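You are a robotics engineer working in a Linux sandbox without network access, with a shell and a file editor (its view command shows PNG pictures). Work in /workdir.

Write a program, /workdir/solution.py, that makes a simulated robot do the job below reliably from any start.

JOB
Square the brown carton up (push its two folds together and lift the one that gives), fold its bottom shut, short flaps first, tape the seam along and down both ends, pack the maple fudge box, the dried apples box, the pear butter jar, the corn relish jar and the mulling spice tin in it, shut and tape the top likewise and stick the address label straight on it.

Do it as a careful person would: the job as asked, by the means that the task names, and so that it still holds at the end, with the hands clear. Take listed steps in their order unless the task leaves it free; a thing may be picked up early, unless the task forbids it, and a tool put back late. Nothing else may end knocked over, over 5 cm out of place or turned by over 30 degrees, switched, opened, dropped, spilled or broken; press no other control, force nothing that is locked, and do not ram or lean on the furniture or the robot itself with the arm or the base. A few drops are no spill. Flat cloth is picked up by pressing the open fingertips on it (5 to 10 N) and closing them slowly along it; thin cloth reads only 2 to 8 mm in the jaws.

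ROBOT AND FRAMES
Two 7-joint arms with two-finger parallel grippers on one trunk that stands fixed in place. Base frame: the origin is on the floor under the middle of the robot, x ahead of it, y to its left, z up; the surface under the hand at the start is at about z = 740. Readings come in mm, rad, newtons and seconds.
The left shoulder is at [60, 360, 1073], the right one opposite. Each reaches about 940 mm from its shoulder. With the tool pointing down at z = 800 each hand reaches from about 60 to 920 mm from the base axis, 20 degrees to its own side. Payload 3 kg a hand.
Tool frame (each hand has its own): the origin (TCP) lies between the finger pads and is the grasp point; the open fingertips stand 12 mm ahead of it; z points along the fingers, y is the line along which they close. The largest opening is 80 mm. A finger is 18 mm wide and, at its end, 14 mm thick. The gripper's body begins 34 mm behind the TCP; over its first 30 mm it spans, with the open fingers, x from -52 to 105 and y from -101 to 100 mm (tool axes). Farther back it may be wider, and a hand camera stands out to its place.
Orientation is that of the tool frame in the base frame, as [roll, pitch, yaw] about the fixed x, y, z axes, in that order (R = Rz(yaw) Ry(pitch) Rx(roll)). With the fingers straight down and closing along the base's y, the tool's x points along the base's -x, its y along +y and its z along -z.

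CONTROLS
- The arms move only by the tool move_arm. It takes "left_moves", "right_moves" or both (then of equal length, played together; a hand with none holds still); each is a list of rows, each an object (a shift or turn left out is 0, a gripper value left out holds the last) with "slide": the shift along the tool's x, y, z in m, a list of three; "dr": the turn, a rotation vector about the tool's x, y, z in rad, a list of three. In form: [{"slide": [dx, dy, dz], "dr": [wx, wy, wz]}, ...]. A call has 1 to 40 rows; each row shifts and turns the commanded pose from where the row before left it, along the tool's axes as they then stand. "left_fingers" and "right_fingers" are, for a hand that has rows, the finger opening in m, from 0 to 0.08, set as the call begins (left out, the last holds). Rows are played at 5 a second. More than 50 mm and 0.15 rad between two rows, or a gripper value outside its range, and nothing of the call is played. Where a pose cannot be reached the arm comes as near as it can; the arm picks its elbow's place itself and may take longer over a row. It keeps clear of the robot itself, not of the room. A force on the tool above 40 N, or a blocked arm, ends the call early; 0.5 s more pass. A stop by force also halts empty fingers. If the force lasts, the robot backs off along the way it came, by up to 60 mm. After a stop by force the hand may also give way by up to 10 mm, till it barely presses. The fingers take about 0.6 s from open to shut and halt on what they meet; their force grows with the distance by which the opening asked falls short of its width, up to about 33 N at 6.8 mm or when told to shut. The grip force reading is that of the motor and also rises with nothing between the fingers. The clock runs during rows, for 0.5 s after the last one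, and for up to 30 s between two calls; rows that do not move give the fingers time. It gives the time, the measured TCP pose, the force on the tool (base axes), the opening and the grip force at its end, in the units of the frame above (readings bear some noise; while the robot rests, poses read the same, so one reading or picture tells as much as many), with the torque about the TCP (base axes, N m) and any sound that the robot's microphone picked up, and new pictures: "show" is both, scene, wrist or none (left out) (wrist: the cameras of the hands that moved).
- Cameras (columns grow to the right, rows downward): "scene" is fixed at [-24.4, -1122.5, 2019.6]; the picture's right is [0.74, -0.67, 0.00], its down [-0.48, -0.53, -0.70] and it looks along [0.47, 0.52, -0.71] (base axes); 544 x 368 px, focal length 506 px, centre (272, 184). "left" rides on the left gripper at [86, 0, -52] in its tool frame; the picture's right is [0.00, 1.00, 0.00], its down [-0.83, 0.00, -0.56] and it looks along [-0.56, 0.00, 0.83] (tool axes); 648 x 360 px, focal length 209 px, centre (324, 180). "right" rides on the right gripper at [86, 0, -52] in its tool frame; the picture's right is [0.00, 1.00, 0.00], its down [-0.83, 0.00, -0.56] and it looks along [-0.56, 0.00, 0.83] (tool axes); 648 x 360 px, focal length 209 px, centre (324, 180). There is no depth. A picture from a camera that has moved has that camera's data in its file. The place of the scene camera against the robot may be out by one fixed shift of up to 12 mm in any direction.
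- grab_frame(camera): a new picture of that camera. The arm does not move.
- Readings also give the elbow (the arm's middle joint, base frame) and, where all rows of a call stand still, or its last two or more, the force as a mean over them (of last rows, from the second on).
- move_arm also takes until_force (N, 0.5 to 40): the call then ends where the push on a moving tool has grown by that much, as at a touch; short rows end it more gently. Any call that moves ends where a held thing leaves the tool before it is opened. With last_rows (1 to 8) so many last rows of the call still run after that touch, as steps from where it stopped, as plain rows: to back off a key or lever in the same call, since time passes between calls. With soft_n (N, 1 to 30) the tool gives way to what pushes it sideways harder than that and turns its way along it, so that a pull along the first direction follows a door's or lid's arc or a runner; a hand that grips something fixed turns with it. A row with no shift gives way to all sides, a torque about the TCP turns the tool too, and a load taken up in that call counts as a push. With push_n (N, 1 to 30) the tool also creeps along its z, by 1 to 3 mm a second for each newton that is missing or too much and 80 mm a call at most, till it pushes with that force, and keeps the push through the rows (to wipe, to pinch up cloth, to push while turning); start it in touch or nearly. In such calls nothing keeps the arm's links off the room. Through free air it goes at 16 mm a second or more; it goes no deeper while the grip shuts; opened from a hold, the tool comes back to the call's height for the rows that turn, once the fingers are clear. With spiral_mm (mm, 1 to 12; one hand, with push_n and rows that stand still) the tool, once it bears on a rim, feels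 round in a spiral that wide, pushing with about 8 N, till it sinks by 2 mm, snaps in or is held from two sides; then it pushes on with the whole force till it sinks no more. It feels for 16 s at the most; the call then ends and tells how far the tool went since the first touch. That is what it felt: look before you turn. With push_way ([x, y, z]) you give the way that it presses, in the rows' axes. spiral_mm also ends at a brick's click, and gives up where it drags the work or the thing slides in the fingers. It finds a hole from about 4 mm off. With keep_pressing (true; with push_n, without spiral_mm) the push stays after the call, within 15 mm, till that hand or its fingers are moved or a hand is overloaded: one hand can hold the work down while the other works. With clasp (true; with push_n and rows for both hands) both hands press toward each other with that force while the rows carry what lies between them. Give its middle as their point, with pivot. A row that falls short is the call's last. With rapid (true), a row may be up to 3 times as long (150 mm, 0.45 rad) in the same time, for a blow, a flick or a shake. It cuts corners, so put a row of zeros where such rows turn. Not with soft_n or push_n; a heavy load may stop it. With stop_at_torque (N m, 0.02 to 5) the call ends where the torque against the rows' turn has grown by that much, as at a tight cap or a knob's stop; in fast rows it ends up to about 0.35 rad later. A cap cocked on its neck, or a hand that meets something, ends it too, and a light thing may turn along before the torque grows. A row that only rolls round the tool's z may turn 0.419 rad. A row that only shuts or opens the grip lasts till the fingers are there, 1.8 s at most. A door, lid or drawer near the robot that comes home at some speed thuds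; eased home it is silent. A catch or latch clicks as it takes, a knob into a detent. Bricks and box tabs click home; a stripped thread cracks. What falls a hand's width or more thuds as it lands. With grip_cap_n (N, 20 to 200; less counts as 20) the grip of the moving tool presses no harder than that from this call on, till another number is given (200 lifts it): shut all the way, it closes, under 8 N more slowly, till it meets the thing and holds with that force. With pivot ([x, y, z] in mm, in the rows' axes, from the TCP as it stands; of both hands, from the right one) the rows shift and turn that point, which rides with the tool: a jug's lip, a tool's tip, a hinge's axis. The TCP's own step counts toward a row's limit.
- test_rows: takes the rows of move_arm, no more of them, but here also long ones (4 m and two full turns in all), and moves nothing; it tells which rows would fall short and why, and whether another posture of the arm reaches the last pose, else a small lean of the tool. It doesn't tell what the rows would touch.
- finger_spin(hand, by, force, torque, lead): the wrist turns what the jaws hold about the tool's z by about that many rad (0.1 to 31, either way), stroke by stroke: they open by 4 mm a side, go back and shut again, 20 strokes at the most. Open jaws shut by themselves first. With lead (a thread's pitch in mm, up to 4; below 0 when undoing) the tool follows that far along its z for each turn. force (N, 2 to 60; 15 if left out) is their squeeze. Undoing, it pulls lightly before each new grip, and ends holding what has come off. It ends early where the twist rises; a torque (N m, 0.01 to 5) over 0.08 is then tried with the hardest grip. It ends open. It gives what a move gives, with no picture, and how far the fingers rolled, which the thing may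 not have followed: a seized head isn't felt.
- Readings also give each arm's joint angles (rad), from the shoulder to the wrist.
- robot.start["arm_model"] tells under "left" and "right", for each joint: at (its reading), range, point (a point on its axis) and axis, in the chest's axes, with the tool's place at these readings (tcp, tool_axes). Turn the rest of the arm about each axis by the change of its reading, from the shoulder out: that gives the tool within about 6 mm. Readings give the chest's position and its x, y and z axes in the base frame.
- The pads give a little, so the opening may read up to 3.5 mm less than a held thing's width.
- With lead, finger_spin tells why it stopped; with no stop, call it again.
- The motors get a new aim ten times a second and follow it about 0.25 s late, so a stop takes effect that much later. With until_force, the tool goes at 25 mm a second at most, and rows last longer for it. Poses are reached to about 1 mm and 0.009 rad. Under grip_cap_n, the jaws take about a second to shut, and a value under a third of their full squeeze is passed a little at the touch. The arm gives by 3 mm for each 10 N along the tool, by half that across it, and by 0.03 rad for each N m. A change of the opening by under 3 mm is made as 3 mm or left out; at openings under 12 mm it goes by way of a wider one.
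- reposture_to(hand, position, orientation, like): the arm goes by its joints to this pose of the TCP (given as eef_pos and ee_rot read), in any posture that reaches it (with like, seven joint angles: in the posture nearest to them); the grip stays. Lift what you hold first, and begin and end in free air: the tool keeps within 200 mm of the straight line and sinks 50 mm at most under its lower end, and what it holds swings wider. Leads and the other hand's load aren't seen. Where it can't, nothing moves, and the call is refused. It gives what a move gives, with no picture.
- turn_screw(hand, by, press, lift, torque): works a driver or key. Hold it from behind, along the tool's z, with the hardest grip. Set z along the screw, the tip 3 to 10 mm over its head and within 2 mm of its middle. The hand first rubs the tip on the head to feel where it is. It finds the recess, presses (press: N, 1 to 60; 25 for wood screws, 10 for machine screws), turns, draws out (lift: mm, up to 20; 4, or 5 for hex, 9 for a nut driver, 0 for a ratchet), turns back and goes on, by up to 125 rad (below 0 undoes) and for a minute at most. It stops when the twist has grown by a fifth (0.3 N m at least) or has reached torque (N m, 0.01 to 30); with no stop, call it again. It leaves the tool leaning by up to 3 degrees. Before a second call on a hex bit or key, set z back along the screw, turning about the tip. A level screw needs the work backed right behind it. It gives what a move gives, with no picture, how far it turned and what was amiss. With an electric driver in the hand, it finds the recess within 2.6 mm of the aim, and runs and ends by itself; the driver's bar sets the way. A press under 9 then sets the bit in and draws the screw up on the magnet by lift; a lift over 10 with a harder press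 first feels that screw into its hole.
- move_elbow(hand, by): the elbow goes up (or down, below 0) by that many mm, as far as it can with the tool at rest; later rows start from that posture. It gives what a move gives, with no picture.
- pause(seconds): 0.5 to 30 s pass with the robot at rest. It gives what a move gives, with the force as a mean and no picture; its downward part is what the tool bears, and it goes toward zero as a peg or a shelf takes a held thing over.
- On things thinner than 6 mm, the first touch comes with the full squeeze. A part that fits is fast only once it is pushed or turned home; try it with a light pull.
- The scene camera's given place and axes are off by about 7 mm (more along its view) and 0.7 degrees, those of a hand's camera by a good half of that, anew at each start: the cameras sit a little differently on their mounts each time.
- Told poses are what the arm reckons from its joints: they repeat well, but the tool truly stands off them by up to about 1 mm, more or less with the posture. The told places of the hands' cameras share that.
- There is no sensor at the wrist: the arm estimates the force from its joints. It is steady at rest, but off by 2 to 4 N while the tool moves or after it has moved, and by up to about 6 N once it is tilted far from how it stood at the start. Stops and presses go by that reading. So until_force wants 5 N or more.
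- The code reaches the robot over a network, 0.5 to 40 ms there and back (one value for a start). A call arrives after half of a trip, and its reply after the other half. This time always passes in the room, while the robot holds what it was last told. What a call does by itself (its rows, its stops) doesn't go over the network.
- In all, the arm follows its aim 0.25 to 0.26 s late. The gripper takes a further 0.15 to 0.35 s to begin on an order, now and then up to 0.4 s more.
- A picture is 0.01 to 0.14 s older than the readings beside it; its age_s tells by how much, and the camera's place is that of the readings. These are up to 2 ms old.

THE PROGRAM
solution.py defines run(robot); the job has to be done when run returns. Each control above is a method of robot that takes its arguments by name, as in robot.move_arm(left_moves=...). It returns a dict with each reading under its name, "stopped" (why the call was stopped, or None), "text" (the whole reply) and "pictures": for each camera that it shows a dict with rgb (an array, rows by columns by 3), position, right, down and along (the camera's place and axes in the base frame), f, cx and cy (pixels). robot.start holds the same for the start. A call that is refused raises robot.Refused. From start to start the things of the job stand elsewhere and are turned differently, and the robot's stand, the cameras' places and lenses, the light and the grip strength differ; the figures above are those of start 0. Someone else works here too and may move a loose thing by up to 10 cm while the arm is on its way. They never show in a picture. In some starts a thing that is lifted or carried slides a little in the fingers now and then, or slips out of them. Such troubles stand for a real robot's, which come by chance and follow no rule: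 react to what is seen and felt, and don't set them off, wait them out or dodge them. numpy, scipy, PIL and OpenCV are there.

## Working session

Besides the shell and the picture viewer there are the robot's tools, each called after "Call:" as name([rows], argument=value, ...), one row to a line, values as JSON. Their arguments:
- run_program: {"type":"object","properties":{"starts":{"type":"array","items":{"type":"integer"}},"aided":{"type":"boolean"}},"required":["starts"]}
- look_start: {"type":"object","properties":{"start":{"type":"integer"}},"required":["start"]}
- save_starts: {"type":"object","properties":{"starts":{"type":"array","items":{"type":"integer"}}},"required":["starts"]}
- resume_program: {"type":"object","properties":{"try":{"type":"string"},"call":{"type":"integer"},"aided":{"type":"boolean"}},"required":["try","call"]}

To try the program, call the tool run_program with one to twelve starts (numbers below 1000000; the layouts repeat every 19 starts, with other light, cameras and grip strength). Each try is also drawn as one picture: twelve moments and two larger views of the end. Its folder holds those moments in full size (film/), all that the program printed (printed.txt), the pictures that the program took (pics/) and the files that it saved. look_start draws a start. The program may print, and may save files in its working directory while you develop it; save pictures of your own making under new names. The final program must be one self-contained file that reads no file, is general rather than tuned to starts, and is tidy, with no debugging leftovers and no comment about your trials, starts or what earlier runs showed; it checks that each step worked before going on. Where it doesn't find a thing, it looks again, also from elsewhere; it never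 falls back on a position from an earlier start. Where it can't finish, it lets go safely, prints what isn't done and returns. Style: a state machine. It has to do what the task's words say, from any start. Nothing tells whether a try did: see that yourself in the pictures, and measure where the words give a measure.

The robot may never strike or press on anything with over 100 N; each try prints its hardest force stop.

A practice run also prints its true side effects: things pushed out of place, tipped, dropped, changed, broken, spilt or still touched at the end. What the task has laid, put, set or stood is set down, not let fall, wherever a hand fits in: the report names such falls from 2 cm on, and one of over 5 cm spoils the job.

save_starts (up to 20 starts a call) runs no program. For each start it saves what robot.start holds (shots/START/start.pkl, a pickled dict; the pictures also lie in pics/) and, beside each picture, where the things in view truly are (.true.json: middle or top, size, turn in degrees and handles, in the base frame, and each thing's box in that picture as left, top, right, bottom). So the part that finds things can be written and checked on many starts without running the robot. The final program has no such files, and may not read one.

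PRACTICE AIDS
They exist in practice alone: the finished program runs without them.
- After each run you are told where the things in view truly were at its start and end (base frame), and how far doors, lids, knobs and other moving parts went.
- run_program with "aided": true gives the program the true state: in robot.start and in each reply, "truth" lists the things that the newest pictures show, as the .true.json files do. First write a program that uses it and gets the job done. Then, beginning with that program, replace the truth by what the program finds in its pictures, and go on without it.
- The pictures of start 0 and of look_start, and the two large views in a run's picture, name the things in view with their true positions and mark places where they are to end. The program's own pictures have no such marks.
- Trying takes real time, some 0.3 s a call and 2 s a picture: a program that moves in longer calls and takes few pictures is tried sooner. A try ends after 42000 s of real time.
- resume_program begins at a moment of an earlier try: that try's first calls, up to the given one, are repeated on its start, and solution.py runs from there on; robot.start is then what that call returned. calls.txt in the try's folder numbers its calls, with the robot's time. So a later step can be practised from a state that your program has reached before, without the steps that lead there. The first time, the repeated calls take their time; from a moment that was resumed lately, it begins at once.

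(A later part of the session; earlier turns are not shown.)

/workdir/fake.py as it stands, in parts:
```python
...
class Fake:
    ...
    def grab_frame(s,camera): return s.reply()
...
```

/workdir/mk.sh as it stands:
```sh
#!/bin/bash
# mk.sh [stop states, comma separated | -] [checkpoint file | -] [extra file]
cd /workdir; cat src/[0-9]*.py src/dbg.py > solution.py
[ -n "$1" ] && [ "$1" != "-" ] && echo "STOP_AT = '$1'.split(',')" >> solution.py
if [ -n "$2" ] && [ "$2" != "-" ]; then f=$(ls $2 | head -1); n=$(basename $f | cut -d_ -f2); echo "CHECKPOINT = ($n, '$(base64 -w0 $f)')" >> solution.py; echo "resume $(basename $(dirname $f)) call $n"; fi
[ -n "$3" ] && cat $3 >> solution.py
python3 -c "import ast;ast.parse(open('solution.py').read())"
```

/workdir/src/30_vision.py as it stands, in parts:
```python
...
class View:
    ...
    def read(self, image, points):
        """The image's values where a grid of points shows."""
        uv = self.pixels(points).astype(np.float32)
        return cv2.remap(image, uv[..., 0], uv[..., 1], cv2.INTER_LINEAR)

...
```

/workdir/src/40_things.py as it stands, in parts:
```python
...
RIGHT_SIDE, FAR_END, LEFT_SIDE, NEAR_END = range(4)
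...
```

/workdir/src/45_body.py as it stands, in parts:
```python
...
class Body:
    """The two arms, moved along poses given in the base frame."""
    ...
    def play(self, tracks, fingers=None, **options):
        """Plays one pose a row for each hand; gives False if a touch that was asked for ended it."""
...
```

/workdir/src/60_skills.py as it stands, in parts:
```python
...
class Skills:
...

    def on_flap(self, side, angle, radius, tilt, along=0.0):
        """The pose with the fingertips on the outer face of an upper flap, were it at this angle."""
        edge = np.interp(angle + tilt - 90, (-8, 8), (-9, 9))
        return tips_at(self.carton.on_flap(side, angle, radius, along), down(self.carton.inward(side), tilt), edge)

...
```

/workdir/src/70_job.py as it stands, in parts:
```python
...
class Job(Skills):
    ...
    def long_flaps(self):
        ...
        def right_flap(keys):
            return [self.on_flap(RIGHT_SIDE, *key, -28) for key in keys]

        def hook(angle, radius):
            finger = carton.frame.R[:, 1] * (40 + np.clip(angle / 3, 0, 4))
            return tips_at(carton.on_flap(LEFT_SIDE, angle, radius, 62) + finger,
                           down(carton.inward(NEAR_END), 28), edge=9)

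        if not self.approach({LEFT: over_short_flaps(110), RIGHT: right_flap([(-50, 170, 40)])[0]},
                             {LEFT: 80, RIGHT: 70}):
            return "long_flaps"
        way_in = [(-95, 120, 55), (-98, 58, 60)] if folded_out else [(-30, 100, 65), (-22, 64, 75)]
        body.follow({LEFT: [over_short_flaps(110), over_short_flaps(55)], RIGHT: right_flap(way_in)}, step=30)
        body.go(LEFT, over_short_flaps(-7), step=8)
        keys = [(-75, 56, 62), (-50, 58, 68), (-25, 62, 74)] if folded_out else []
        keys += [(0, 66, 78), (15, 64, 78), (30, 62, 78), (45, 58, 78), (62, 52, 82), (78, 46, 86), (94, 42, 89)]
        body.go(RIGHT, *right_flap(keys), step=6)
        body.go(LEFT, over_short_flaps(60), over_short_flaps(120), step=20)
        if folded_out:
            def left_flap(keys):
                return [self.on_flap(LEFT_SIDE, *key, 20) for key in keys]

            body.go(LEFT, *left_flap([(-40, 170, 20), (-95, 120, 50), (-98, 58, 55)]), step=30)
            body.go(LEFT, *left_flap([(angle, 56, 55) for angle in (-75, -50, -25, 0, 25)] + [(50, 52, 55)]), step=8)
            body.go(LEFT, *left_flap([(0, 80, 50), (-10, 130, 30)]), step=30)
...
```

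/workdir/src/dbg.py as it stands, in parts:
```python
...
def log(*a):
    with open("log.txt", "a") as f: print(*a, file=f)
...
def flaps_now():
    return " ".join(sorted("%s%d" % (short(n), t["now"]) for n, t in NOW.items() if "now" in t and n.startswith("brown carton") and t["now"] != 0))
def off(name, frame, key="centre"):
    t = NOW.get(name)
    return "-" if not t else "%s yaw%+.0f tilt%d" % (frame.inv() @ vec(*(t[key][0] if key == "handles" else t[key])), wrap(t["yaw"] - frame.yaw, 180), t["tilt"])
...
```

```bash
cd /workdir; cat src/50_plan.py; tail -25 runs/058_start9/log.txt | cut -c1-260
```

```text
# ---------------------------------------------------------------- planning

FIRST_YAW, WORK_YAW = 125.0, 163.0
OVERHANG = 34.0
PACK_DEPTH = 10.0
SPARE_OPENING = 15.0


def flat_solids(frame):
    return [block((-106, -131, 0), (256, 131, 14), frame)]


def flat_room(frame):
    """The room that the lying carton and the fingers at its folds take."""
    return [block((-108, -132, 0), (258, 132, 160), frame), block((-135, -50, 0), (290, 50, 60), frame),
            block((-190, -105, 50), (-108, 105, 160), frame), block((-245, -18, 15), (-108, 18, 160), frame)]


def work_room(frame):
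    """The room that the standing carton, its open flaps, the clasping hands and the gun take."""
    return [drum(0, 0, 136, 0, 270, frame), block((-104, -156, 45), (104, 156, 135), frame),
            block((-103, -195, 76), (103, 195, 200), frame), block((-18, -225, 0), (18, 225, 80), frame),
            block((-205, -32, 45), (-100, 32, 200), frame)]


def open_carton(frame):
    """The carton as it stands while it is packed."""
    carton = Carton(frame, 90)
    carton.upper, carton.lower = [-78, 0, -78, 0], SHUT
    return carton.solids(frame)


def choose_site(room, feeder, xs, ys, yaw):
    """The site nearest to the first x and y whose room is clear of the feeder."""
    sites = [level(x, y, TABLE, yaw) for x in xs for y in ys]
    return min(sites, key=lambda site: abs(site.p[0] - xs[0]) + abs(site.p[1] - ys[0])
               - 8 * clearance(room(site), feeder, 12.0))


def drag_path(start, goal, obstacles):
    """Frames that take the flat carton to its site, as clear of other things as can be."""
    def path_by(shares):
        shift = (goal.p - start.p) * (*shares[:2], 0)
        return [start, level(*(start.p + shift), start.yaw + shares[2] * wrap(goal.yaw - start.yaw)), goal]

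    def cost(path):
        frames = [a.toward(b, t) for a, b in zip(path, path[1:]) for t in (0.1, 0.3, 0.5, 0.7, 1)]
        gaps = [clearance(flat_solids(frame), obstacles, 25.0) for frame in frames]
        return sum((25 - gap) ** 2 for gap in gaps) + sum(a.gap(b)[0] for a, b in zip(path, path[1:]))

    return min((path_by(shares) for shares in itertools.product((0.5, 0, 1), repeat=3)), key=cost)[1:]


Grasp = collections.namedtuple("Grasp", "yaw pitch roll depth")


def grasp_pose(good, frame, grasp):
    """The tool pose that takes a good standing at a frame, the fingers some depth down its sides."""
    R = turn(heading(grasp.yaw), grasp.roll) @ down(grasp.yaw, grasp.pitch)
    return tips_at(frame.at(0, 0, good.height - grasp.depth / 2), R, inset=grasp.depth / 2)


def grasp_room(good, pose, obstacles):
    """The clearance of the open hand as it comes down to a grasp."""
    opening = good.width + SPARE_OPENING
    return min(clearance(hand_solids(opening, pose.moved(EZ * up)), obstacles, 12.0) for up in (0, 35))


def find_grasp(body, hand, good, frame, obstacles, facing, pitches, rolls, depths):
    """The plainest grasp of a good that is clear of the obstacles and in reach, or None."""
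    def awkwardness(grasp):
        return abs(wrap(grasp.yaw - facing)) / 8 + abs(grasp.pitch) + 2 * abs(grasp.roll) - 2 * grasp.depth

    yaws = facing + np.arange(0, 360, 15) if good.round else (frame.yaw, frame.yaw + 180)
    options = sorted(itertools.starmap(Grasp, itertools.product(yaws, pitches, rolls, depths)), key=awkwardness)
    best, most = None, 1.5
    for grasp in options:
        pose = grasp_pose(good, frame, grasp)
        room = grasp_room(good, pose, obstacles)
        if room > most and body.reaches(hand, pose) and body.reaches(hand, pose.moved(EZ * 90)):
            best, most = grasp, room + 1
            if room > 5:
                break
    return best


def carry_height(good, start, goal, obstacles):
    """The least lift with which a hand takes a good from one tool pose to another."""
    for lift in (25.0, 62.0):
        poses = [start.toward(goal, share).moved(EZ * lift) for share in np.linspace(0, 1, 12)]
        load = [drum(*pose.p[:2], good.length * 0.6, TABLE + lift - 4, pose.p[2]) for pose in poses]
        hands = [part for pose in poses for part in hand_solids(good.width, pose)]
        if clearance(load + hands, obstacles, 6.0) > 5:
            return lift
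    return 90.0


# Where each good goes in the carton, in the order of packing: x, y and the pitch of the hand.
# The boxes fill one row; the round things come down beside them.
SLOTS = {"maple fudge box": (-56, 24, 14), "dried apples box": (59, 23, 12),
         "pear butter jar": (-62, -25, 14), "corn relish jar": (62, -25, 14),
         "mulling spice tin": (-1, -21, -10)}


class Layout:
    """What stands where on the table, and where the work is done."""

    def __init__(self, body, edges, label, gun, flat, goods):
        self.body = body
        self.front, self.left = edges
        self.label, self.gun, self.flat = label, gun, flat
        self.goods = sorted(goods, key=lambda good: list(SLOTS).index(good.name))
        feeder = feeder_solids(label)
        self.flat_site = choose_site(flat_room, feeder, self.front + 131 - OVERHANG - np.arange(0, 25, 8),
                                     np.arange(-125, -200, -10), -90)
        nearest = self.front + 76
        self.work_site = choose_site(work_room, feeder, np.arange(max(nearest, 636), nearest - 1, -5),
                                     np.arange(-70, -160, -5), WORK_YAW)
        self.kept_free = flat_room(self.flat_site) + work_room(self.work_site)

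    @property
    def area(self):
        return self.front, 950, -500, self.left

    def obstacles(self, but=None):
        """What stands on the table, the carton aside."""
        solids = feeder_solids(self.label) + gun_solids(self.gun)
        for good in self.goods:
            if good is not but and not good.packed:
                solids += good.solids(good.frame)
        return solids

    def packing_grasp(self, good, carton):
        """How the left hand takes a good when its turn to be packed has come, or None."""
        later = self.goods[self.goods.index(good) + 1:]
        obstacles = feeder_solids(self.label) + carton
        obstacles += [other.solids(other.frame)[0] for other in later if not other.packed]
        return find_grasp(self.body, LEFT, good, good.frame, obstacles, WORK_YAW + 90,
                          [SLOTS[good.name][2]], [0], [PACK_DEPTH])

    def is_ready(self, good):
        """Whether a good is out of the way and can be packed from where it stands."""
        return (clearance(good.solids(good.frame), self.kept_free) > 8
                and self.packing_grasp(good, open_carton(self.work_site)) is not None)

    def would_be_ready(self, goods, moved, spot):
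        moved.frame, before = spot, moved.frame
        ready = all(self.is_ready(good) for good in goods)
        moved.frame = before
        return ready

    def parking_grasp(self, hands, good, frame, obstacles):
        """The first of these hands that can take a good and its grasp, or None."""
        for hand in hands:
            grasp = find_grasp(self.body, hand, good, frame, obstacles, -40 if hand == LEFT else 30,
                               (0, 10, 20, 30, 40), (0, -12, 12), (22, 15))
            if grasp:
                return hand, grasp
        return None

    def free_spots(self, good, obstacles, near, yaw):
        """Places with room round them for a good and the fingers, the nearest to a point first."""
        spots = [level(x, y, TABLE, yaw) for x in np.arange(self.front + good.width / 2 + 20, 860, 12)
                 for y in np.arange(self.left - good.length / 2 - 12, -250, -12)]
        spots.sort(key=lambda spot: np.linalg.norm((spot.p - near) * (0.6, 1, 0)))
        for side in (26, 16):
            half = vec(good.length / 2 + 10, good.width / 2 + side, 0)
            for spot in spots:
                if clearance([block(-half, half + (0, 0, 80), spot)], obstacles, 1.0) > 0:
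                    yield spot

    def parking_move(self, good, carton):
        """How to carry a good to where it is ready, or to the left hand: (hand, grasp, spot), or None."""
        obstacles = self.obstacles(but=good) + carton
        hand, grasp = self.parking_grasp(HANDS, good, good.frame, obstacles) or (None, None)
        if hand is None:
            return None
        if hand == LEFT:
            spots = self.free_spots(good, obstacles, self.work_site.at(40, -330, 0), WORK_YAW + 90)
            spots = (spot for spot in spots if clearance(good.solids(spot), self.kept_free) > 12)
        else:
            spots = self.free_spots(good, obstacles, vec(self.front + 120, 0, TABLE), 0)
        ready = [good] + [other for other in self.goods if not other.packed and self.is_ready(other)]
        for spot in itertools.islice(spots, 200):
            pose = grasp_pose(good, spot, grasp._replace(yaw=spot.yaw, roll=0))
            if grasp_room(good, pose, obstacles) > 5 and self.body.reaches(hand, pose):
                if hand == LEFT and self.would_be_ready(ready, good, spot):
                    return hand, grasp, spot
                if hand == RIGHT and self.parking_grasp([LEFT], good, spot, obstacles):
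                    return hand, grasp, spot
        return None

    def sliding_move(self, good, carton):
        """How to draw a good out of a tight place by its top: (hand, tool pose, shift), or None."""
        obstacles = self.obstacles(but=good) + carton
        shifts = [heading(180 + side) * mm for mm in (55, 80, 105) for side in (0, 30, -30, 60, -60)]
        for shift in shifts:
            way = [good.solids(good.frame.moved(shift * share))[0] for share in (0.5, 1)]
            if good.frame.p[0] + shift[0] > self.front + 50 and clearance(way, obstacles) > 4:
                if self.parking_grasp(HANDS, good, good.frame.moved(shift), obstacles):
                    break
        else:
            return None
        end = good.frame.R[:, 0] * -np.sign(good.frame.R[0, 0]) * (good.length - good.width) * 0.7
        for pitch, share, hand, side in itertools.product((0, 10, 20), (0, 0.6, 1.15), HANDS, (0, 45, -45)):
            point = good.frame.at(0, 0, good.height) + end * share
            yaw = yaw_of(point - self.body.chain[hand].points[1]) + side
            pose = tips_at(point, down(yaw, pitch), edge=9 if pitch else 0)
            fingers = [part for at in (pose, pose.moved(shift)) for part in hand_solids(0, at)]
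            if clearance(fingers, obstacles) > 2.5 and self.body.reaches(hand, pose.moved(-EZ * 4)):
                return hand, pose, shift
        return None
   (41 s)
== turn #100 t=216
  #101 t=224 L[ 520  330 1060] e[ 0.  -0.2 -0.5] F[ 1.2 -0.3  1.8] w80.1 
  #102 t=224 repose L[ 520  330 1060] e[0.  0.  0.1] F[ 1.1 -0.1  1.4] w80.1 
  #103 t=227 R[ 574 -125 1036] e[-1.7  0.2  0.2] F[-0.1 -0.3  1.5] w40.0 
 >#105 see_carton [639.1 -82.2] 124.9 sk88 [ 0 56  0 59] true [  3.7  76.7 131. ] yaw-1 tilt90 fb1 ft0 kw92 lb56 lw87 rb57 rw87 sc0.50 2.6s
  #106 t=232 R[ 577 -126  986] e[ 0.8 -0.2 -0.4] F[ 0.3 -1.7  0.6] w40.0 
  #107 t=234 R[ 577 -126  986] e[ 0.7 -0.2 -0.3] F[ 0.2 -1.6  0.5] w3.2 
  #108 t=237 R[ 614 -144  987] e[ 0.7 -0.4  0.5] F[-2.3 -1.3  1.6] w3.2 
  #109 t=239 R[ 614 -144  987] e[ 0.8 -0.3  0.5] F[-2.  -0.8  1.5] w40.3 
  #110 t=240 R[ 614 -144 1047] e[ 0.6 -0.3  0.5] F[-0.5 -1.4  0. ] w40.3 
  #111 t=243 L[ 547   83 1058] e[ 0.4 -0.2 -0. ] F[0.8 1.4 0.4] w80.1 R[ 725 -223 1058] e[-0.2 -0.5  0.3] F[-1.5 -2.  -0.5] w80.1 
 >#113 see_carton [636.  -71.4] 162.8 sk88 [ 0 56  0 59] true [  3.6  76.1 131. ] yaw+0 tilt90 fb0 kb0 kw93 lb55 lw86 rb56 rw86 sc0.46 2.5s
   (37 s)
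== turn #113 t=243
   (0 s)
== long_flaps #113 t=243
  #114 t=248 L[ 648  -31 1050] e[-0.5  0.6  0.1] F[0.3 0.6 1.5] w80.1 R[ 597 -293 1039] e[ 0.6 -0.2  1.2] F[-0.8  0.2 -1. ] w70.0 
 >#116 see_carton [634.8 -72. ] 163.2 sk88 [ 0 56  0 59] true [  3.2  75.2 131. ] yaw-0 tilt90 fb0 kb0 kt0 kw93 lb55 lw86 rb56 rw86 sc0.51 2.3s
  #117 t=252 L[647 -32 996] e[0.3 0.  1. ] F[ 2.2 -0.2  0.6] w80.1 R[ 628 -192  979] e[ 0.3 -0.8 -0.1] F[-1.9  0.  -1.1] w70.0 
  #118 t=254 L[647 -32 936] e[ 0.5 -0.3  2.9] F[0.5 0.7 6.2] w79.6 
  #119 t=259 R[ 653 -124  966] e[ 4.5  0.1 31.6] F[-3.6 -2.4  5.5] w70.0 stopped in row 23 (right hand): the force on the tool passed its limit at 49 N (the readings are from after the stop); the commanded pose is now the measured one
   (22 s)
== give_up #119 t=259
   (0 s)
```

```bash
cd /workdir; grep -n "def near" -A14 e0.py | head -40; grep -n "def long" -A45 e0.py | head -90
```

```text
7:def near(b,r,tilt=78,x=-28):
8-    s,c=math.sin(math.radians(b)),math.cos(math.radians(b))
9-    return place((9,0,12),leaning(-B.R[:,1],tilt),B.at(x,76.75-r*s+1.75*c,top+r*c+1.75*s))
10-def rol(x,h,lean): return gun_at(B.at(x,0,top+h),B.R[:,0],lean)
11-def tapes(b,*cams):
12-    for c in cams:
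13-        b.picture(c); say('  #%d'%NCALL[0],c,[t for n,t in b.seen.items() if 'tape' in n and 'gun' not in n])
14-def st(b,tag):
15-    G=b.pose(RIGHT)@GRIP.inv(); say('#%d'%NCALL[0],tag,B.inv()@(G@ROLLER)-vec(0,0,top),B.R.T@b.force(RIGHT),B.R.T@b.force(LEFT),b.width(RIGHT))
16-def turn_it(b):
17-    G=lambda F,h: F@Pose((0,76.75,top+h),down(0))
18-    b.follow({LEFT:[short_pose(B0,top,1,-70,130,30)],RIGHT:[short_pose(B0,top,-1,-50,130,30)]})
19-    b.go(RIGHT,G(B0,120),opening=40); b.go(RIGHT,G(B0,60),step=15); b.grip(RIGHT,0)
20-    b.go(RIGHT,G(B0,63),G(B0.toward(B,.5),63),G(B,63),G(B,60),step=10,swing=4); b.grip(RIGHT,40)
21-    b.go(RIGHT,G(B,120)); tell(b,'turned','scene')
```

```bash
cd /workdir; sed -n 1,70p e0.py | cut -c1-240; ls runs/058_start9 runs/058_start9/film; grep -n "def place" -A4 base0.py ex.py | head; grep -n "def leaning" -A5 base0.py ex.py | head -20
```

```text
B0=level(644,-110,740,125); B=level(650,-100,740,155); top=186.5
def span(h,y=-42):
    return place((0,0,12),down(yaw_of(B.R[:,1])),B.at(0,y,top+h))
def hook(b,r,x=62,tilt=28):
    s,c=math.sin(math.radians(b)),math.cos(math.radians(b))
    return place((9,0,12),tilted(yaw_of(-B.R[:,0]),tilt),B.at(x,-76.75+r*s-1.75*c+40,top+r*c+1.75*s))
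def near(b,r,tilt=78,x=-28):
    s,c=math.sin(math.radians(b)),math.cos(math.radians(b))
    return place((9,0,12),leaning(-B.R[:,1],tilt),B.at(x,76.75-r*s+1.75*c,top+r*c+1.75*s))
def rol(x,h,lean): return gun_at(B.at(x,0,top+h),B.R[:,0],lean)
def tapes(b,*cams):
    for c in cams:
        b.picture(c); say('  #%d'%NCALL[0],c,[t for n,t in b.seen.items() if 'tape' in n and 'gun' not in n])
def st(b,tag):
    G=b.pose(RIGHT)@GRIP.inv(); say('#%d'%NCALL[0],tag,B.inv()@(G@ROLLER)-vec(0,0,top),B.R.T@b.force(RIGHT),B.R.T@b.force(LEFT),b.width(RIGHT))
def turn_it(b):
    G=lambda F,h: F@Pose((0,76.75,top+h),down(0))
    b.follow({LEFT:[short_pose(B0,top,1,-70,130,30)],RIGHT:[short_pose(B0,top,-1,-50,130,30)]})
    b.go(RIGHT,G(B0,120),opening=40); b.go(RIGHT,G(B0,60),step=15); b.grip(RIGHT,0)
    b.go(RIGHT,G(B0,63),G(B0.toward(B,.5),63),G(B,63),G(B,60),step=10,swing=4); b.grip(RIGHT,40)
    b.go(RIGHT,G(B,120)); tell(b,'turned','scene')
def close_long(b):
    b.follow({LEFT:[span(125).moved(B.R[:,0]*120)],RIGHT:[near(-50,170,40)]},fingers={LEFT:80,RIGHT:70})
    b.follow({LEFT:[span(120),span(55)],RIGHT:[near(-30,100,65),near(-22,72)]})
    b.go(LEFT,span(-6),step=8); tell(b,'span','scene')
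    b.go(RIGHT,*[near(*p) for p in ((0,66),(15,64),(30,62),(45,58),(62,52,82),(78,46,86),(94,42,89))],step=5)
    b.go(LEFT,span(60),span(120),step=20)
    b.go(LEFT,hook(-8,125),hook(-14,66))
    b.go(LEFT,*[hook(*p).moved(B.R[:,1]*min(4,p[0]/3)) for p in ((0,64),(20,60),(45,52),(70,44),(92,40))],step=6)
    P=b.aim[RIGHT].moved(vec(0,0,8)+B.R[:,1]*3); b.go(RIGHT,P,P.moved(B.R[:,1]*70))
    b.go(LEFT,b.aim[LEFT].moved(vec(0,0,-8)),step=4); tell(b,'held','scene',LEFT); say(b.force(LEFT)); where()
def get_gun(b):
    b.go(RIGHT,b.aim[RIGHT].moved(vec(0,-80,120)))
    b.repose(RIGHT,Pose((600,-520,1000),down(0)),np.radians([-10,0,0,130,0,50,-10]))
    b.go(RIGHT,Pose((650,-600,1000),down(0)),opening=55); b.picture(RIGHT)
    G=gun_pose(); g=G@GRIP
    b.go(RIGHT,g.raised(880),g.raised(820)); b.go(RIGHT,g,step=15); b.grip(RIGHT,0)
    b.go(RIGHT,g.raised(790),step=4); b.go(RIGHT,g.raised(850),step=8)
    p1=Pose((650,-520,1060),down(0))
    b.go(RIGHT,p1,step=14,swing=3)
    p2=p1.swung(p1.p,EX,75); b.go(RIGHT,p2,swing=4)
    b.go(RIGHT,rol(-190,30,-15),rol(-140,-55,-22),swing=4,step=16); gt(b)
def true_B(b,end='bottom'):
    global B
    P={short(n):vec(*t['pivot']) for n,t in TRUTH.items() if 'pivot' in t and 'flap' in n}
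    e=end[0]; k,f=P['k'+e],P['f'+e]
    y=unit(f-k); x=turn(EZ,-90+2.3)@y; c=(k+f)/2
    if 'l'+e in P and 'r'+e in P and abs(yaw_of(P['l'+e]-P['r'+e])-yaw_of(x))<5: x=unit(P['l'+e]-P['r'+e])
    B=level(c[0],c[1],740,yaw_of(x)); say('B',B.p,B.yaw)
def hold2(h,x=60,y=-62,tilt=55): return place((9,0,12),leaning(B.R[:,1],tilt),B.at(x,y,top+h))
def pick_gun(b):
    b.go(RIGHT,Pose((650,-600,1000),down(0)),opening=55); b.picture(RIGHT)
    for k in range(3):
        G=gun_pose(); g=G@GRIP
        b.go(RIGHT,g.raised(820),opening=55); b.go(RIGHT,g,step=15); b.grip(RIGHT,0)
        b.go(RIGHT,g.raised(790),step=4); b.go(RIGHT,g.raised(800),step=8)
        b.picture(RIGHT); c=b.pose(RIGHT).inv()@vec(*b.seen['red tape gun']['centre']); say('in hand',c)
        if abs(c[2])<4: break
        b.go(RIGHT,g,step=6); b.grip(RIGHT,55); b.go(RIGHT,g.raised(850)); b.picture(RIGHT)
    p1=Pose((650,-520,1060),down(0))
    b.go(RIGHT,g.raised(850),p1,step=14,swing=3)
    p2=p1.swung(p1.p,EX,75); b.go(RIGHT,p2,swing=4)
    b.go(RIGHT,rol(-190,30,-15),rol(-140,-55,-22),swing=4,step=16); gt(b)
runs/058_start9:
calls.txt
ck_100_turn.bin
ck_113_long_flaps.bin
ck_113_turn.bin
ck_119_give_up.bin
ck_22_clear.bin
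ck_24_clear.bin
ck_26_clear.bin
ck_37_clear.bin
ck_48_clear.bin
ck_48_drag.bin
ck_58_drag.bin
ck_60_square.bin
ck_71_stand.bin
ck_88_bottom_short.bin
ck_9_clear.bin
film
film.png
log.txt
pics
printed.txt
seen.bin
solution.py

runs/058_start9/film:
00_0s.png
01_32s.png
02_45s.png
03_65s.png
04_77s.png
05_95s.png
06_109s.png
07_136s.png
08_159s.png
09_194s.png
10_224s.png
11_259s.png
ex.py:40:def place(point,R,at):
ex.py-41-    return Pose(vec(*at)-R@vec(*point),R)
ex.py-42-def where(tag=''):
ex.py-43-    say('     ',' '.join('%s%s'%(short(n),np.array(t['pivot']).astype(int)) for n,t in TRUTH.items() if 'pivot' in t and 'bottom' in n))
ex.py-44-def leaning(inward,tilt,roll=0):
ex.py:44:def leaning(inward,tilt,roll=0):
ex.py-45-    """fingers pointing down and toward inward, camera below/outside; roll turns about the fingers"""
ex.py-46-    return tilted(yaw_of(inward),tilt)@turn(EZ,roll)
ex.py-47-TIP=(0,0,4)
ex.py-48-def short_pose(B,top,end,d,h,tilt=55):
ex.py-49-    return place(TIP,leaning(-end*B.R[:,0],tilt),B.at(end*(106.75-d),0,top-4+h))
```

```bash
cd /workdir; cat e4.py | cut -c1-240 | head -70; sed -n 1,75p src/30_vision.py
```

```text
ROLLER=vec(238,-33,0)
def sflap(end,b,r,tilt):
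    s,c=sc(b)
    return place((-9,0,12) if b<90-tilt else (9,0,12),leaning(-end*B.R[:,0],tilt),B.at(end*(106.75-r*s+1.75*c),0,top-5.75+r*c+1.75*s))
def lflap(side,b,r,tilt,x=-28):
    s,c=sc(b); edge=np.interp(b-(90-tilt),[-8,8],[-9,9])
    return place((edge,0,12),leaning(-side*B.R[:,1],tilt),B.at(x,side*(76.75-r*s+1.75*c),top-1.75+r*c+1.75*s))
def top_short(b):
    T={LEFT:(1,12),RIGHT:(-1,4)}
    b.follow({LEFT:[Pose((520,150,1080),down(-100)),sflap(1,-10,150,12)],RIGHT:[Pose((680,-300,1080),down(80)),sflap(-1,-10,150,4)]},fingers={LEFT:50,RIGHT:50}); sync(b,*HANDS)
    b.follow({h:[sflap(e,-14,60,t)] for h,(e,t) in T.items()},step=15)
    for keys in (((0,58),(20,56),(45,50),(70,42),(90,34)),((105,30),(120,30))):
        b.follow({h:[sflap(e,*k,t) for k in keys] for h,(e,t) in T.items()},step=6); fs(b,keys[-1]); tell(b,'',RIGHT)
    b.follow({h:[sflap(e,*k,t) for k in ((90,28),(40,40),(-10,80),(-15,150))] for h,(e,t) in T.items()},step=15); tell(b,'short',RIGHT,LEFT)
def top_long(b):
    b.go(RIGHT,Pose(B.at(-40,220,300),down(75)),opening=70)
    b.follow({LEFT:[span(125).moved(B.R[:,0]*60),span(120),span(55)],RIGHT:[lflap(1,-70,190,40),lflap(1,-95,120,55),lflap(1,-98,58,60)]},fingers={LEFT:80,RIGHT:70}); sync(b,*HANDS)
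    b.go(LEFT,span(-6),step=8); tell(b,'span',LEFT,'scene'); fs(b,'')
    b.go(RIGHT,*[lflap(1,*p) for p in ((-75,56,62),(-50,58,68),(-25,62,74),(0,66,78),(15,64,78),(30,62,78),(45,58,78),(62,52,82),(78,46,86),(94,42,89))],step=6); fs(b,'near')
    b.go(LEFT,span(60),span(120),step=20); tell(b,'',LEFT)
    b.go(LEFT,lflap(-1,-40,170,20,20),lflap(-1,-95,120,50,20),lflap(-1,-98,58,55,20))
    b.go(LEFT,*[lflap(-1,*p,55,20) for p in ((-75,56),(-50,56),(-25,58),(0,60),(25,58),(50,52))],step=8); fs(b,'far')
    b.go(LEFT,lflap(-1,0,80,50,20),lflap(-1,-10,130,30,20),hook(-8,125)); tell(b,'',LEFT)
    b.go(LEFT,hook(-20,66))
    b.go(LEFT,*[hook(*p).moved(B.R[:,1]*min(4,p[0]/3)) for p in ((0,64),(20,60),(45,52),(70,44),(92,40))],step=6)
    P=b.aim[RIGHT].moved(vec(0,0,8)+B.R[:,1]*3); b.go(RIGHT,P,P.moved(B.R[:,1]*70))
    b.go(LEFT,b.aim[LEFT].moved(vec(0,0,-8)),step=4); tell(b,'held','scene',LEFT); fs(b,'')


# ---------------------------------------------------------------- solids

class Solid:
    """A convex outline, drawn out from low to high along the z of its frame."""

    def __init__(self, frame, outline, low, high):
        count = len(outline)
        self.corners = frame @ np.vstack([np.c_[outline, np.full(count, z)] for z in (low, high)])
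        along = np.roll(outline, -1, 0) - outline
        sides = np.c_[along[:, 1], -along[:, 0], np.zeros(count)]
        sides /= np.linalg.norm(sides, axis=1, keepdims=True)
        self.normals = np.vstack([sides, -EZ, EZ]) @ frame.R.T
        self.offsets = (self.corners @ self.normals.T).max(0)
        i = np.arange(count)
        j = (i + 1) % count
        self.ends = np.vstack([np.c_[i, j], np.c_[i, j] + count, np.c_[j, j + count]])
        self.faces = np.vstack([np.c_[i, 0 * i + count], np.c_[i, 0 * i + count + 1], np.c_[i, j]])

    def edges(self, eye, spacing):
        """Points on the edges that show from the eye, and their directions."""
        facing = (self.normals @ eye > self.offsets)[self.faces]
        sharp = (self.normals[self.faces[:, 0]] * self.normals[self.faces[:, 1]]).sum(1) < 0.7
        shown = (facing[:, 0] != facing[:, 1]) | (facing.all(1) & sharp)
        points, ways = [np.empty((0, 3))], [np.empty((0, 3))]
        for a, b in self.corners[self.ends[shown]]:
            length = np.linalg.norm(b - a)
            if length > 4:
                count = max(1, round(length / spacing))
                points.append(a + np.outer((np.arange(count) + 0.5) / count, b - a))
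                ways.append(np.tile((b - a) / length, (count, 1)))
        return np.vstack(points), np.vstack(ways)

    def hides(self, eye, points):
        """Which of the points lie in or behind this solid, seen from the eye."""
        rate = (points - eye) @ self.normals.T
        share = (self.offsets - 0.3 - self.normals @ eye) / np.where(rate == 0, 1e-9, rate)
        enter = np.where(rate < 0, share, 0).max(1)
        leave = np.where(rate >= 0, share, 1).min(1)
        return enter < np.minimum(leave, 1)

    def distance(self, points):
        """How far the points are outside, at least; below zero inside."""
        return (points @ self.normals.T - self.offsets).max(-1)

    def wire(self):
        """Points along all edges."""
        return np.vstack([np.linspace(a, b, 2 + int(np.linalg.norm(b - a) / 10))
                          for a, b in self.corners[self.ends]])


def block(low, high, frame=Pose()):
    low, high = np.minimum(low, high), np.maximum(low, high)
    outline = [(low[0], low[1]), (high[0], low[1]), (high[0], high[1]), (low[0], high[1])]
    return Solid(frame, np.array(outline, float), low[2], high[2])


def drum(x, y, radius, low, high, frame=Pose()):
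    angles = np.linspace(0, 2 * math.pi, 24, endpoint=False)
    return Solid(frame, np.c_[np.cos(angles), np.sin(angles)] * radius + (x, y), low, high)


def clearance(these, those, enough=30.0):
    """The least gap between two lists of solids, counted up to enough."""
    least = enough
    for a, b in itertools.product(these, those):
        apart = np.maximum(a.corners.min(0) - b.corners.max(0), b.corners.min(0) - a.corners.max(0))
        if apart.max() < least:
            least = min(least, a.distance(b.wire).min(), b.distance(a.wire).min())
    return least


def hand_solids(opening, frame=Pose()):
```

View /workdir/runs/058_start9/film/11_259s.png

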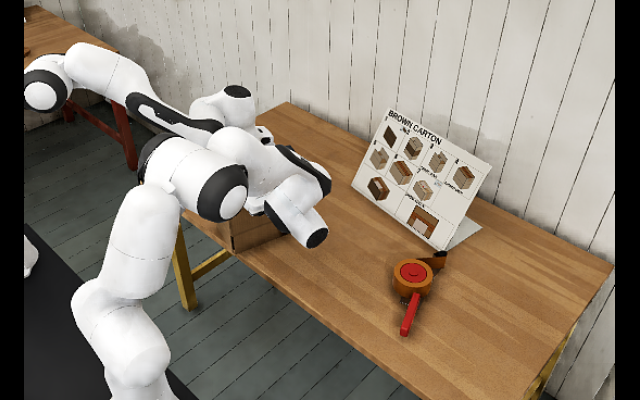

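```bash
cd /workdir; cat > h_chop.py <<'EOF'
def chop(job, calls, n, cams):
    body = job.body; play = Body.play
    def p(s, tracks, fingers=None, **o):
        if s.robot.n + 1 not in calls: return play(s, tracks, fingers, **o)
        count = len(next(iter(tracks.values())))
        for i in range(0, count, n):
            play(s, {h: t[i:i+n] for h, t in tracks.items()}, fingers, **o)
            for c in cams: s.robot.grab_frame(camera=c)
            log("    flaps", flaps_now(), off("brown carton", job.carton.frame) if job.carton else "")
        return True
    Body.play = p
def HOOK(job): chop(job, [119], 3, ["scene", "left", "right"])
EOF
./mk.sh tape 'runs/058_start9/ck_113_long_flaps.bin' h_chop.py
```

```text
resume 058_start9 call 113
```

Call:
resume_program(try="058_start9", call=113, aided=true)

```text
start 9: the program ran to its end; ended at 262 s after 34 calls; force stops 1, the hardest at 48 N; side effects: parcel left bottom is still touched; parcel right bottom is still touched; parcel front bottom is still touched; picture: runs/059_start9/film.png
truly, at the start (base frame, mm): brown carton middle [727.0, -182.0, 742.0], turned -106.0 degrees; maple fudge box middle [707.0, 4.0, 758.0], turned 53.0 degrees; brown carton inside top [680.0, -169.0, 818.0], turned -106.0 degrees; dried apples box middle [704.0, 121.0, 762.0], turned 91.0 degrees; pear butter jar middle [726.0, 271.0, 763.0], turned 123.0 degrees; corn relish jar middle [620.0, 98.0, 763.0], turned -109.0 degrees; mulling spice tin middle [610.0, 195.0, 760.0], turned 166.0 degrees; address label middle [881.0, 99.0, 815.0], turned -112.0 degrees; brown carton back bottom flap middle [596.0, -301.0, 751.0], turned to 0.0 degrees (shut 90.0, open 0.0); brown carton back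 wall middle [687.0, -327.0, 751.0], turned to 178.0 degrees (shut 90.0, open 0.0); brown carton front bottom flap middle [637.0, -157.0, 742.0], turned to 0.0 degrees (shut 90.0, open 0.0); brown carton back top flap middle [777.0, -352.0, 751.0], turned to 0.0 degrees (shut 90.0, open 0.0); brown carton left bottom flap middle [649.0, -129.0, 748.0], turned to 0.0 degrees (shut 90.0, open 0.0); brown carton left wall middle [735.0, -153.0, 748.0], turned to 2.0 degrees (shut 90.0, open 0.0); label feeder middle [905.0, 89.0, 777.0], turned -112.0 degrees; brown carton front top flap middle [818.0, -208.0, 742.0], turned to 0.0 degrees (shut 90.0, open 0.0)
truly, at the end (base frame, mm): brown carton middle [629.0, -124.0, 871.0], turned -16.0 degrees; brown carton front bottom flap middle [635.0, -105.0, 959.0], turned to 31.9 degrees (shut 90.0, open 0.0); brown carton back bottom flap middle [678.0, 22.0, 965.0], turned to -0.9 degrees (shut 90.0, open 0.0); brown carton back wall middle [678.0, 21.0, 871.0], turned to 92.6 degrees (shut 90.0, open 0.0); brown carton left wall middle [551.0, -22.0, 871.0], turned to 87.4 degrees (shut 90.0, open 0.0); brown carton back top flap middle [676.0, 17.0, 778.0], turned to 6.9 degrees (shut 90.0, open 0.0); brown carton left top flap middle [551.0, -22.0, 781.0], turned to 0.0 degrees (shut 90.0, open 0.0); brown carton front top flap middle [629.0, -125.0, 778.0], turned to -0.8 degrees (shut 90.0, open 0.0); brown carton right top flap middle [756.0, -81.0, 781.0], turned to -0.0 degrees (shut 90.0, open 0.0); label feeder middle [905.0, 89.0, 777.0], turned -112.0 degrees
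truly, parts that move: brown carton back bottom flap turns from 90 (shut) to 0 (open) degrees: 0 at the start, -0.9 to 0 on the way, -0.9 at the end; brown carton back wall turns from 90 (shut) to 0 (open) degrees: 178 at the start, 90.3 to 178 on the way, 92.6 at the end; brown carton front bottom flap turns from 90 (shut) to 0 (open) degrees: 0 at the start, -3.4 to 39.8 on the way, 31.9 at the end; brown carton back top flap turns from 90 (shut) to 0 (open) degrees: 0 at the start, -3.1 to 8 on the way, 6.9 at the end; brown carton left bottom flap turns from 90 (shut) to 0 (open) degrees: 0 at the start, 0 to 111.4 on the way, 92.6 at the end; brown carton left wall turns from 90 (shut) to 0 (open) degrees: 2 at the start, 2 to 89.7 on the way, 87.4 at the end; brown carton front top flap turns from 90 (shut) to 0 (open) degrees: 0 at the start, -1 to 0.8 on the way, -0.8 at the end; brown carton left top flap turns from 90 (shut) to 0 (open) degrees: 0 at the start, 0 to 0 on the way, 0 at the end
long flaps: a move was cut short: stopped in row 2 (right hand): the force on the tool passed its limit at 48 N (the readings are from after the stop); the commanded pose is now the measured one
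Not done: fold the bottom shut; tape the bottom; pack the goods; fold the top shut; tape the top; stick the label on
ended after give_up #147 t=262
```

```bash
cd /workdir; cat runs/059_start9/log.txt | cut -c1-200; ls runs/059_start9/pics | tail -8; cat strip.py
```

```text
== long_flaps #113 t=0
  #114 t=246 L[ 648  -31 1050] e[-0.   0.3  0.3] F[0.1 0.7 0.3] w80.1 R[ 598 -293 1038] e[ 0.9 -0.4  0.6] F[-2.2 -1.  -0.9] w70.0 
 >#116 see_carton [634.8 -73.1] 162.8 sk88 [ 0 56  0 59] true [  2.9  74.1 131. ] yaw+0 tilt90 fb0 kb0 kt0 kw93 lb55 lw86 rb56 rw86 sc0.50 2.3s
  #117 t=250 L[647 -33 995] e[-0.1 -0.5  0.1] F[1.4 1.1 1.8] w80.1 R[ 628 -193  979] e[ 0.4 -0.2  0. ] F[-2.6  0.8 -0.5] w70.0 
  #118 t=252 L[648 -34 936] e[ 0.4 -0.7  2.6] F[-0.5  1.6  5.6] w79.7 
  #119 t=253 R[ 631 -178  983] e[-0.2  0.1 -0.1] F[-2.7 -0.4 -1.3] w70.0 
    flaps fb0 ft0 kb0 kt0 kw92 lb92 lw87 rb91 rw87 [ -6.6  74.3 131. ] yaw-1 tilt90
  #123 t=255 R[ 636 -165  988] e[-0.1 -0.7 -0.5] F[-1.2 -2.6 -2.4] w70.0 
    flaps fb1 ft0 kb0 kt0 kw92 lb92 lw87 rb91 rw87 [ -6.3  73.4 132. ] yaw-1 tilt90
  #127 t=256 R[ 640 -152  994] e[ 0.4 -1.4 -0.2] F[-1.9 -4.7 -1.3] w70.0 
    flaps fb8 ft0 kb0 kt-3 kw92 lb94 lw87 rb92 [ -8.2  72.8 138. ] yaw+0 tilt92
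  #131 t=257 R[ 644 -140  992] e[-0.1 -3.8  0.1] F[-1.8 -8.7  1.7] w69.9 
    flaps fb15 ft0 kb0 kt1 kw92 lb93 lw87 [ -8.3  66.5 137. ] yaw+0 tilt92
  #135 t=258 R[ 648 -128  983] e[ 0.3 -1.9  3.2] F[-1.2 -5.6  7.9] w69.9 
    flaps fb23 ft0 kb0 kt6 kw92 lw87 [ -8.5  57.  131. ] yaw+1 tilt90
  #139 t=260 R[ 649 -123  970] e[ 0.3 -1.1  7.5] F[-2.9 -4.3 16.9] w70.0 
    flaps fb38 ft0 kb0 kt6 kw92 lw87 [ -8.5  57.  131. ] yaw+1 tilt90
  #143 t=261 R[ 650 -125  963] e[ 1.1 -1.8 15.8] F[-8.4 -7.3 37.1] w70.2 
    flaps fb39 ft-1 kb0 kt8 kw92 lw87 [ -8.6  53.8 131. ] yaw+1 tilt90
  #147 t=262 R[ 651 -127  964] e[ 3.3 -1.3 29.9] F[-2.1 -4.9  3.9] w69.9 stopped in row 2 (right hand): the force on the tool passed its limit at 48 N (the readings are from after the stop); the comma
   (39 s)
== give_up #147 t=262
   (0 s)
170_right.json
170_right.png
172_scene.json
172_scene.png
173_left.json
173_left.png
174_right.json
174_right.png
#!/usr/bin/env python3
# strip.py run cam n scale cols [crop] [rot]
import sys,glob
from PIL import Image
run,cam,n,sc,cols=sys.argv[1],sys.argv[2],sys.argv[3],float(sys.argv[4]),int(sys.argv[5])
d=sorted(glob.glob(f'/workdir/runs/{run}*'))[-1]
fs=sorted(glob.glob(f'{d}/pics/*{cam}.png'),key=lambda f:(int(f.split('/')[-1].split('_')[0]),f))
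if ':' in n: a,b=n.split(':'); fs=fs[int(a) if a else None:int(b) if b else None]
elif ',' in n: fs=[fs[int(k)] for k in n.split(',') if k]
else: fs=fs[-int(n):]
ims=[]
from PIL import ImageDraw
for f in fs:
    im=Image.open(f).convert('RGB')
    if len(sys.argv)>6 and sys.argv[6]!='-': im=im.crop(tuple(map(int,sys.argv[6].split(','))))
    if len(sys.argv)>7: im=im.rotate(180)
    im=im.resize((int(im.width*sc),int(im.height*sc)),Image.LANCZOS); ImageDraw.Draw(im).text((3,3),f.split('/')[-1][:-4],fill=(0,0,255)); ims.append(im)
w=max(i.width for i in ims); h=max(i.height for i in ims)
W=Image.new('RGB',(w*min(cols,len(ims)),h*((len(ims)+cols-1)//cols)))
for j,i in enumerate(ims): W.paste(i,((j%cols)*w,(j//cols)*h))
W.save('/workdir/v/a.png'); print(W.size)
```

```bash
cd /workdir; python3 - <<'EOF'
import re
p='src/60_skills.py'; s=open(p).read()
s=s.replace('''    def on_flap(self, side, angle, radius, tilt, along=0.0):
        """The pose with the fingertips on the outer face of an upper flap, were it at this angle."""
        edge = np.interp(angle + tilt - 90, (-8, 8), (-9, 9))
''','''    def on_flap(self, side, angle, radius, tilt, along=0.0, edge=None):
        """The pose with the fingertips on the outer face of an upper flap, were it at this angle."""
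        if edge is None:
            edge = np.interp(angle + tilt - 90, (-8, 8), (-9, 9))
''')
open(p,'w').write(s)
p='src/70_job.py'; s=open(p).read()
s=s.replace('''            return [self.on_flap(RIGHT_SIDE, *key, -28) for key in keys]
''','''            return [self.on_flap(RIGHT_SIDE, *key, -28, 9 if key[0] > -40 else None) for key in keys]
''')
s=s.replace("[(-30, 100, 65), (-22, 64, 75)]","[(-30, 100, 65), (-22, 72, 78)]")
s=s.replace('''        keys = [(-75, 56, 62), (-50, 58, 68), (-25, 62, 74)] if folded_out else []
        keys += [(0, 66, 78), (15, 64, 78), (30, 62, 78), (45, 58, 78), (62, 52, 82), (78, 46, 86), (94, 42, 89)]
''','''        keys = [(-75, 56, 62), (-50, 58, 68), (-25, 54, 74), (0, 62, 78)] if folded_out else [(0, 68, 78)]
        keys += [(15, 62, 78), (30, 57, 78), (45, 53, 78), (62, 49, 82), (78, 45, 86), (94, 42, 89)]
''')
open(p,'w').write(s)
EOF
./mk.sh flip 'runs/058_start9/ck_113_long_flaps.bin' h_chop.py
```

```text
resume 058_start9 call 113
```

Call:
resume_program(try="058_start9", call=113, aided=true)

```text
start 9: the program ran to its end; ended at 410 s after 117 calls; force stops 0; side effects: parcel back bottom is still touched; parcel front bottom is still touched; picture: runs/060_start9/film.png
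truly, at the start (base frame, mm): brown carton middle [727.0, -182.0, 742.0], turned -106.0 degrees; maple fudge box middle [707.0, 4.0, 758.0], turned 53.0 degrees; brown carton inside top [680.0, -169.0, 818.0], turned -106.0 degrees; dried apples box middle [704.0, 121.0, 762.0], turned 91.0 degrees; pear butter jar middle [726.0, 271.0, 763.0], turned 123.0 degrees; corn relish jar middle [620.0, 98.0, 763.0], turned -109.0 degrees; mulling spice tin middle [610.0, 195.0, 760.0], turned 166.0 degrees; address label middle [881.0, 99.0, 815.0], turned -112.0 degrees; brown carton back bottom flap middle [596.0, -301.0, 751.0], turned to 0.0 degrees (shut 90.0, open 0.0); brown carton back wall middle [687.0, -327.0, 751.0], turned to 178.0 degrees (shut 90.0, open 0.0); brown carton front bottom flap middle [637.0, -157.0, 742.0], turned to 0.0 degrees (shut 90.0, open 0.0); brown carton back top flap middle [777.0, -352.0, 751.0], turned to 0.0 degrees (shut 90.0, open 0.0); brown carton left bottom flap middle [649.0, -129.0, 748.0], turned to 0.0 degrees (shut 90.0, open 0.0); brown carton left wall middle [735.0, -153.0, 748.0], turned to 2.0 degrees (shut 90.0, open 0.0); label feeder middle [905.0, 89.0, 777.0], turned -112.0 degrees; brown carton front top flap middle [818.0, -208.0, 742.0], turned to 0.0 degrees (shut 90.0, open 0.0)
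truly, at the end (base frame, mm): brown carton middle [619.0, -145.0, 871.0], turned -18.0 degrees; maple fudge box middle [812.0, 242.0, 758.0], turned 73.0 degrees; pear butter jar middle [726.0, 271.0, 763.0], turned 123.0 degrees; corn relish jar middle [703.0, 209.0, 763.0], turned -178.0 degrees; mulling spice tin middle [610.0, 195.0, 760.0], turned 166.0 degrees; address label middle [881.0, 99.0, 815.0], turned -112.0 degrees; brown carton left bottom flap middle [579.0, -54.0, 924.0], turned to 89.0 degrees (shut 90.0, open 0.0); brown carton front bottom flap middle [629.0, -113.0, 944.0], turned to 63.6 degrees (shut 90.0, open 0.0); brown carton left wall middle [544.0, -40.0, 871.0], turned to 87.4 degrees (shut 90.0, open 0.0); brown carton back bottom flap middle [660.0, -37.0, 933.0], turned to 81.7 degrees (shut 90.0, open 0.0); brown carton back wall middle [672.0, -1.0, 871.0], turned to 92.6 degrees (shut 90.0, open 0.0); brown carton left top flap middle [544.0, -40.0, 782.0], turned to 0.0 degrees (shut 90.0, open 0.0); red tape gun middle [679.0, -600.0, 768.0], turned 68.0 degrees; brown carton right wall middle [747.0, -106.0, 871.0], turned to 87.4 degrees (shut 90.0, open 0.0); brown carton front top flap middle [619.0, -145.0, 778.0], turned to 0.2 degrees (shut 90.0, open 0.0); brown carton right top flap middle [747.0, -106.0, 782.0], turned to -0.0 degrees (shut 90.0, open 0.0)
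truly, parts that move: brown carton back bottom flap turns from 90 (shut) to 0 (open) degrees: 0 at the start, -0.9 to 90 on the way, 81.7 at the end; brown carton back wall turns from 90 (shut) to 0 (open) degrees: 178 at the start, 92.6 to 178 on the way, 92.6 at the end; brown carton front bottom flap turns from 90 (shut) to 0 (open) degrees: 0 at the start, -0.5 to 88.4 on the way, 63.6 at the end; brown carton back top flap turns from 90 (shut) to 0 (open) degrees: 0 at the start, 0 to 2.1 on the way, 0.9 at the end; brown carton left bottom flap turns from 90 (shut) to 0 (open) degrees: 0 at the start, 0 to 93.1 on the way, 89 at the end; brown carton left wall turns from 90 (shut) to 0 (open) degrees: 2 at the start, 2 to 87.4 on the way, 87.4 at the end; brown carton front top flap turns from 90 (shut) to 0 (open) degrees: 0 at the start, -0.9 to 0.6 on the way, 0.2 at the end; brown carton right bottom flap turns from 90 (shut) to 0 (open) degrees: 56.9 at the start, 56.9 to 91.9 on the way, 89.6 at the end
tape: a move was cut short: stopped in row 14 (right hand): the held thing left the tool; the commanded pose is now the measured one
Not done: tape the bottom; pack the goods; fold the top shut; tape the top; stick the label on
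ended after give_up #230 t=410
```

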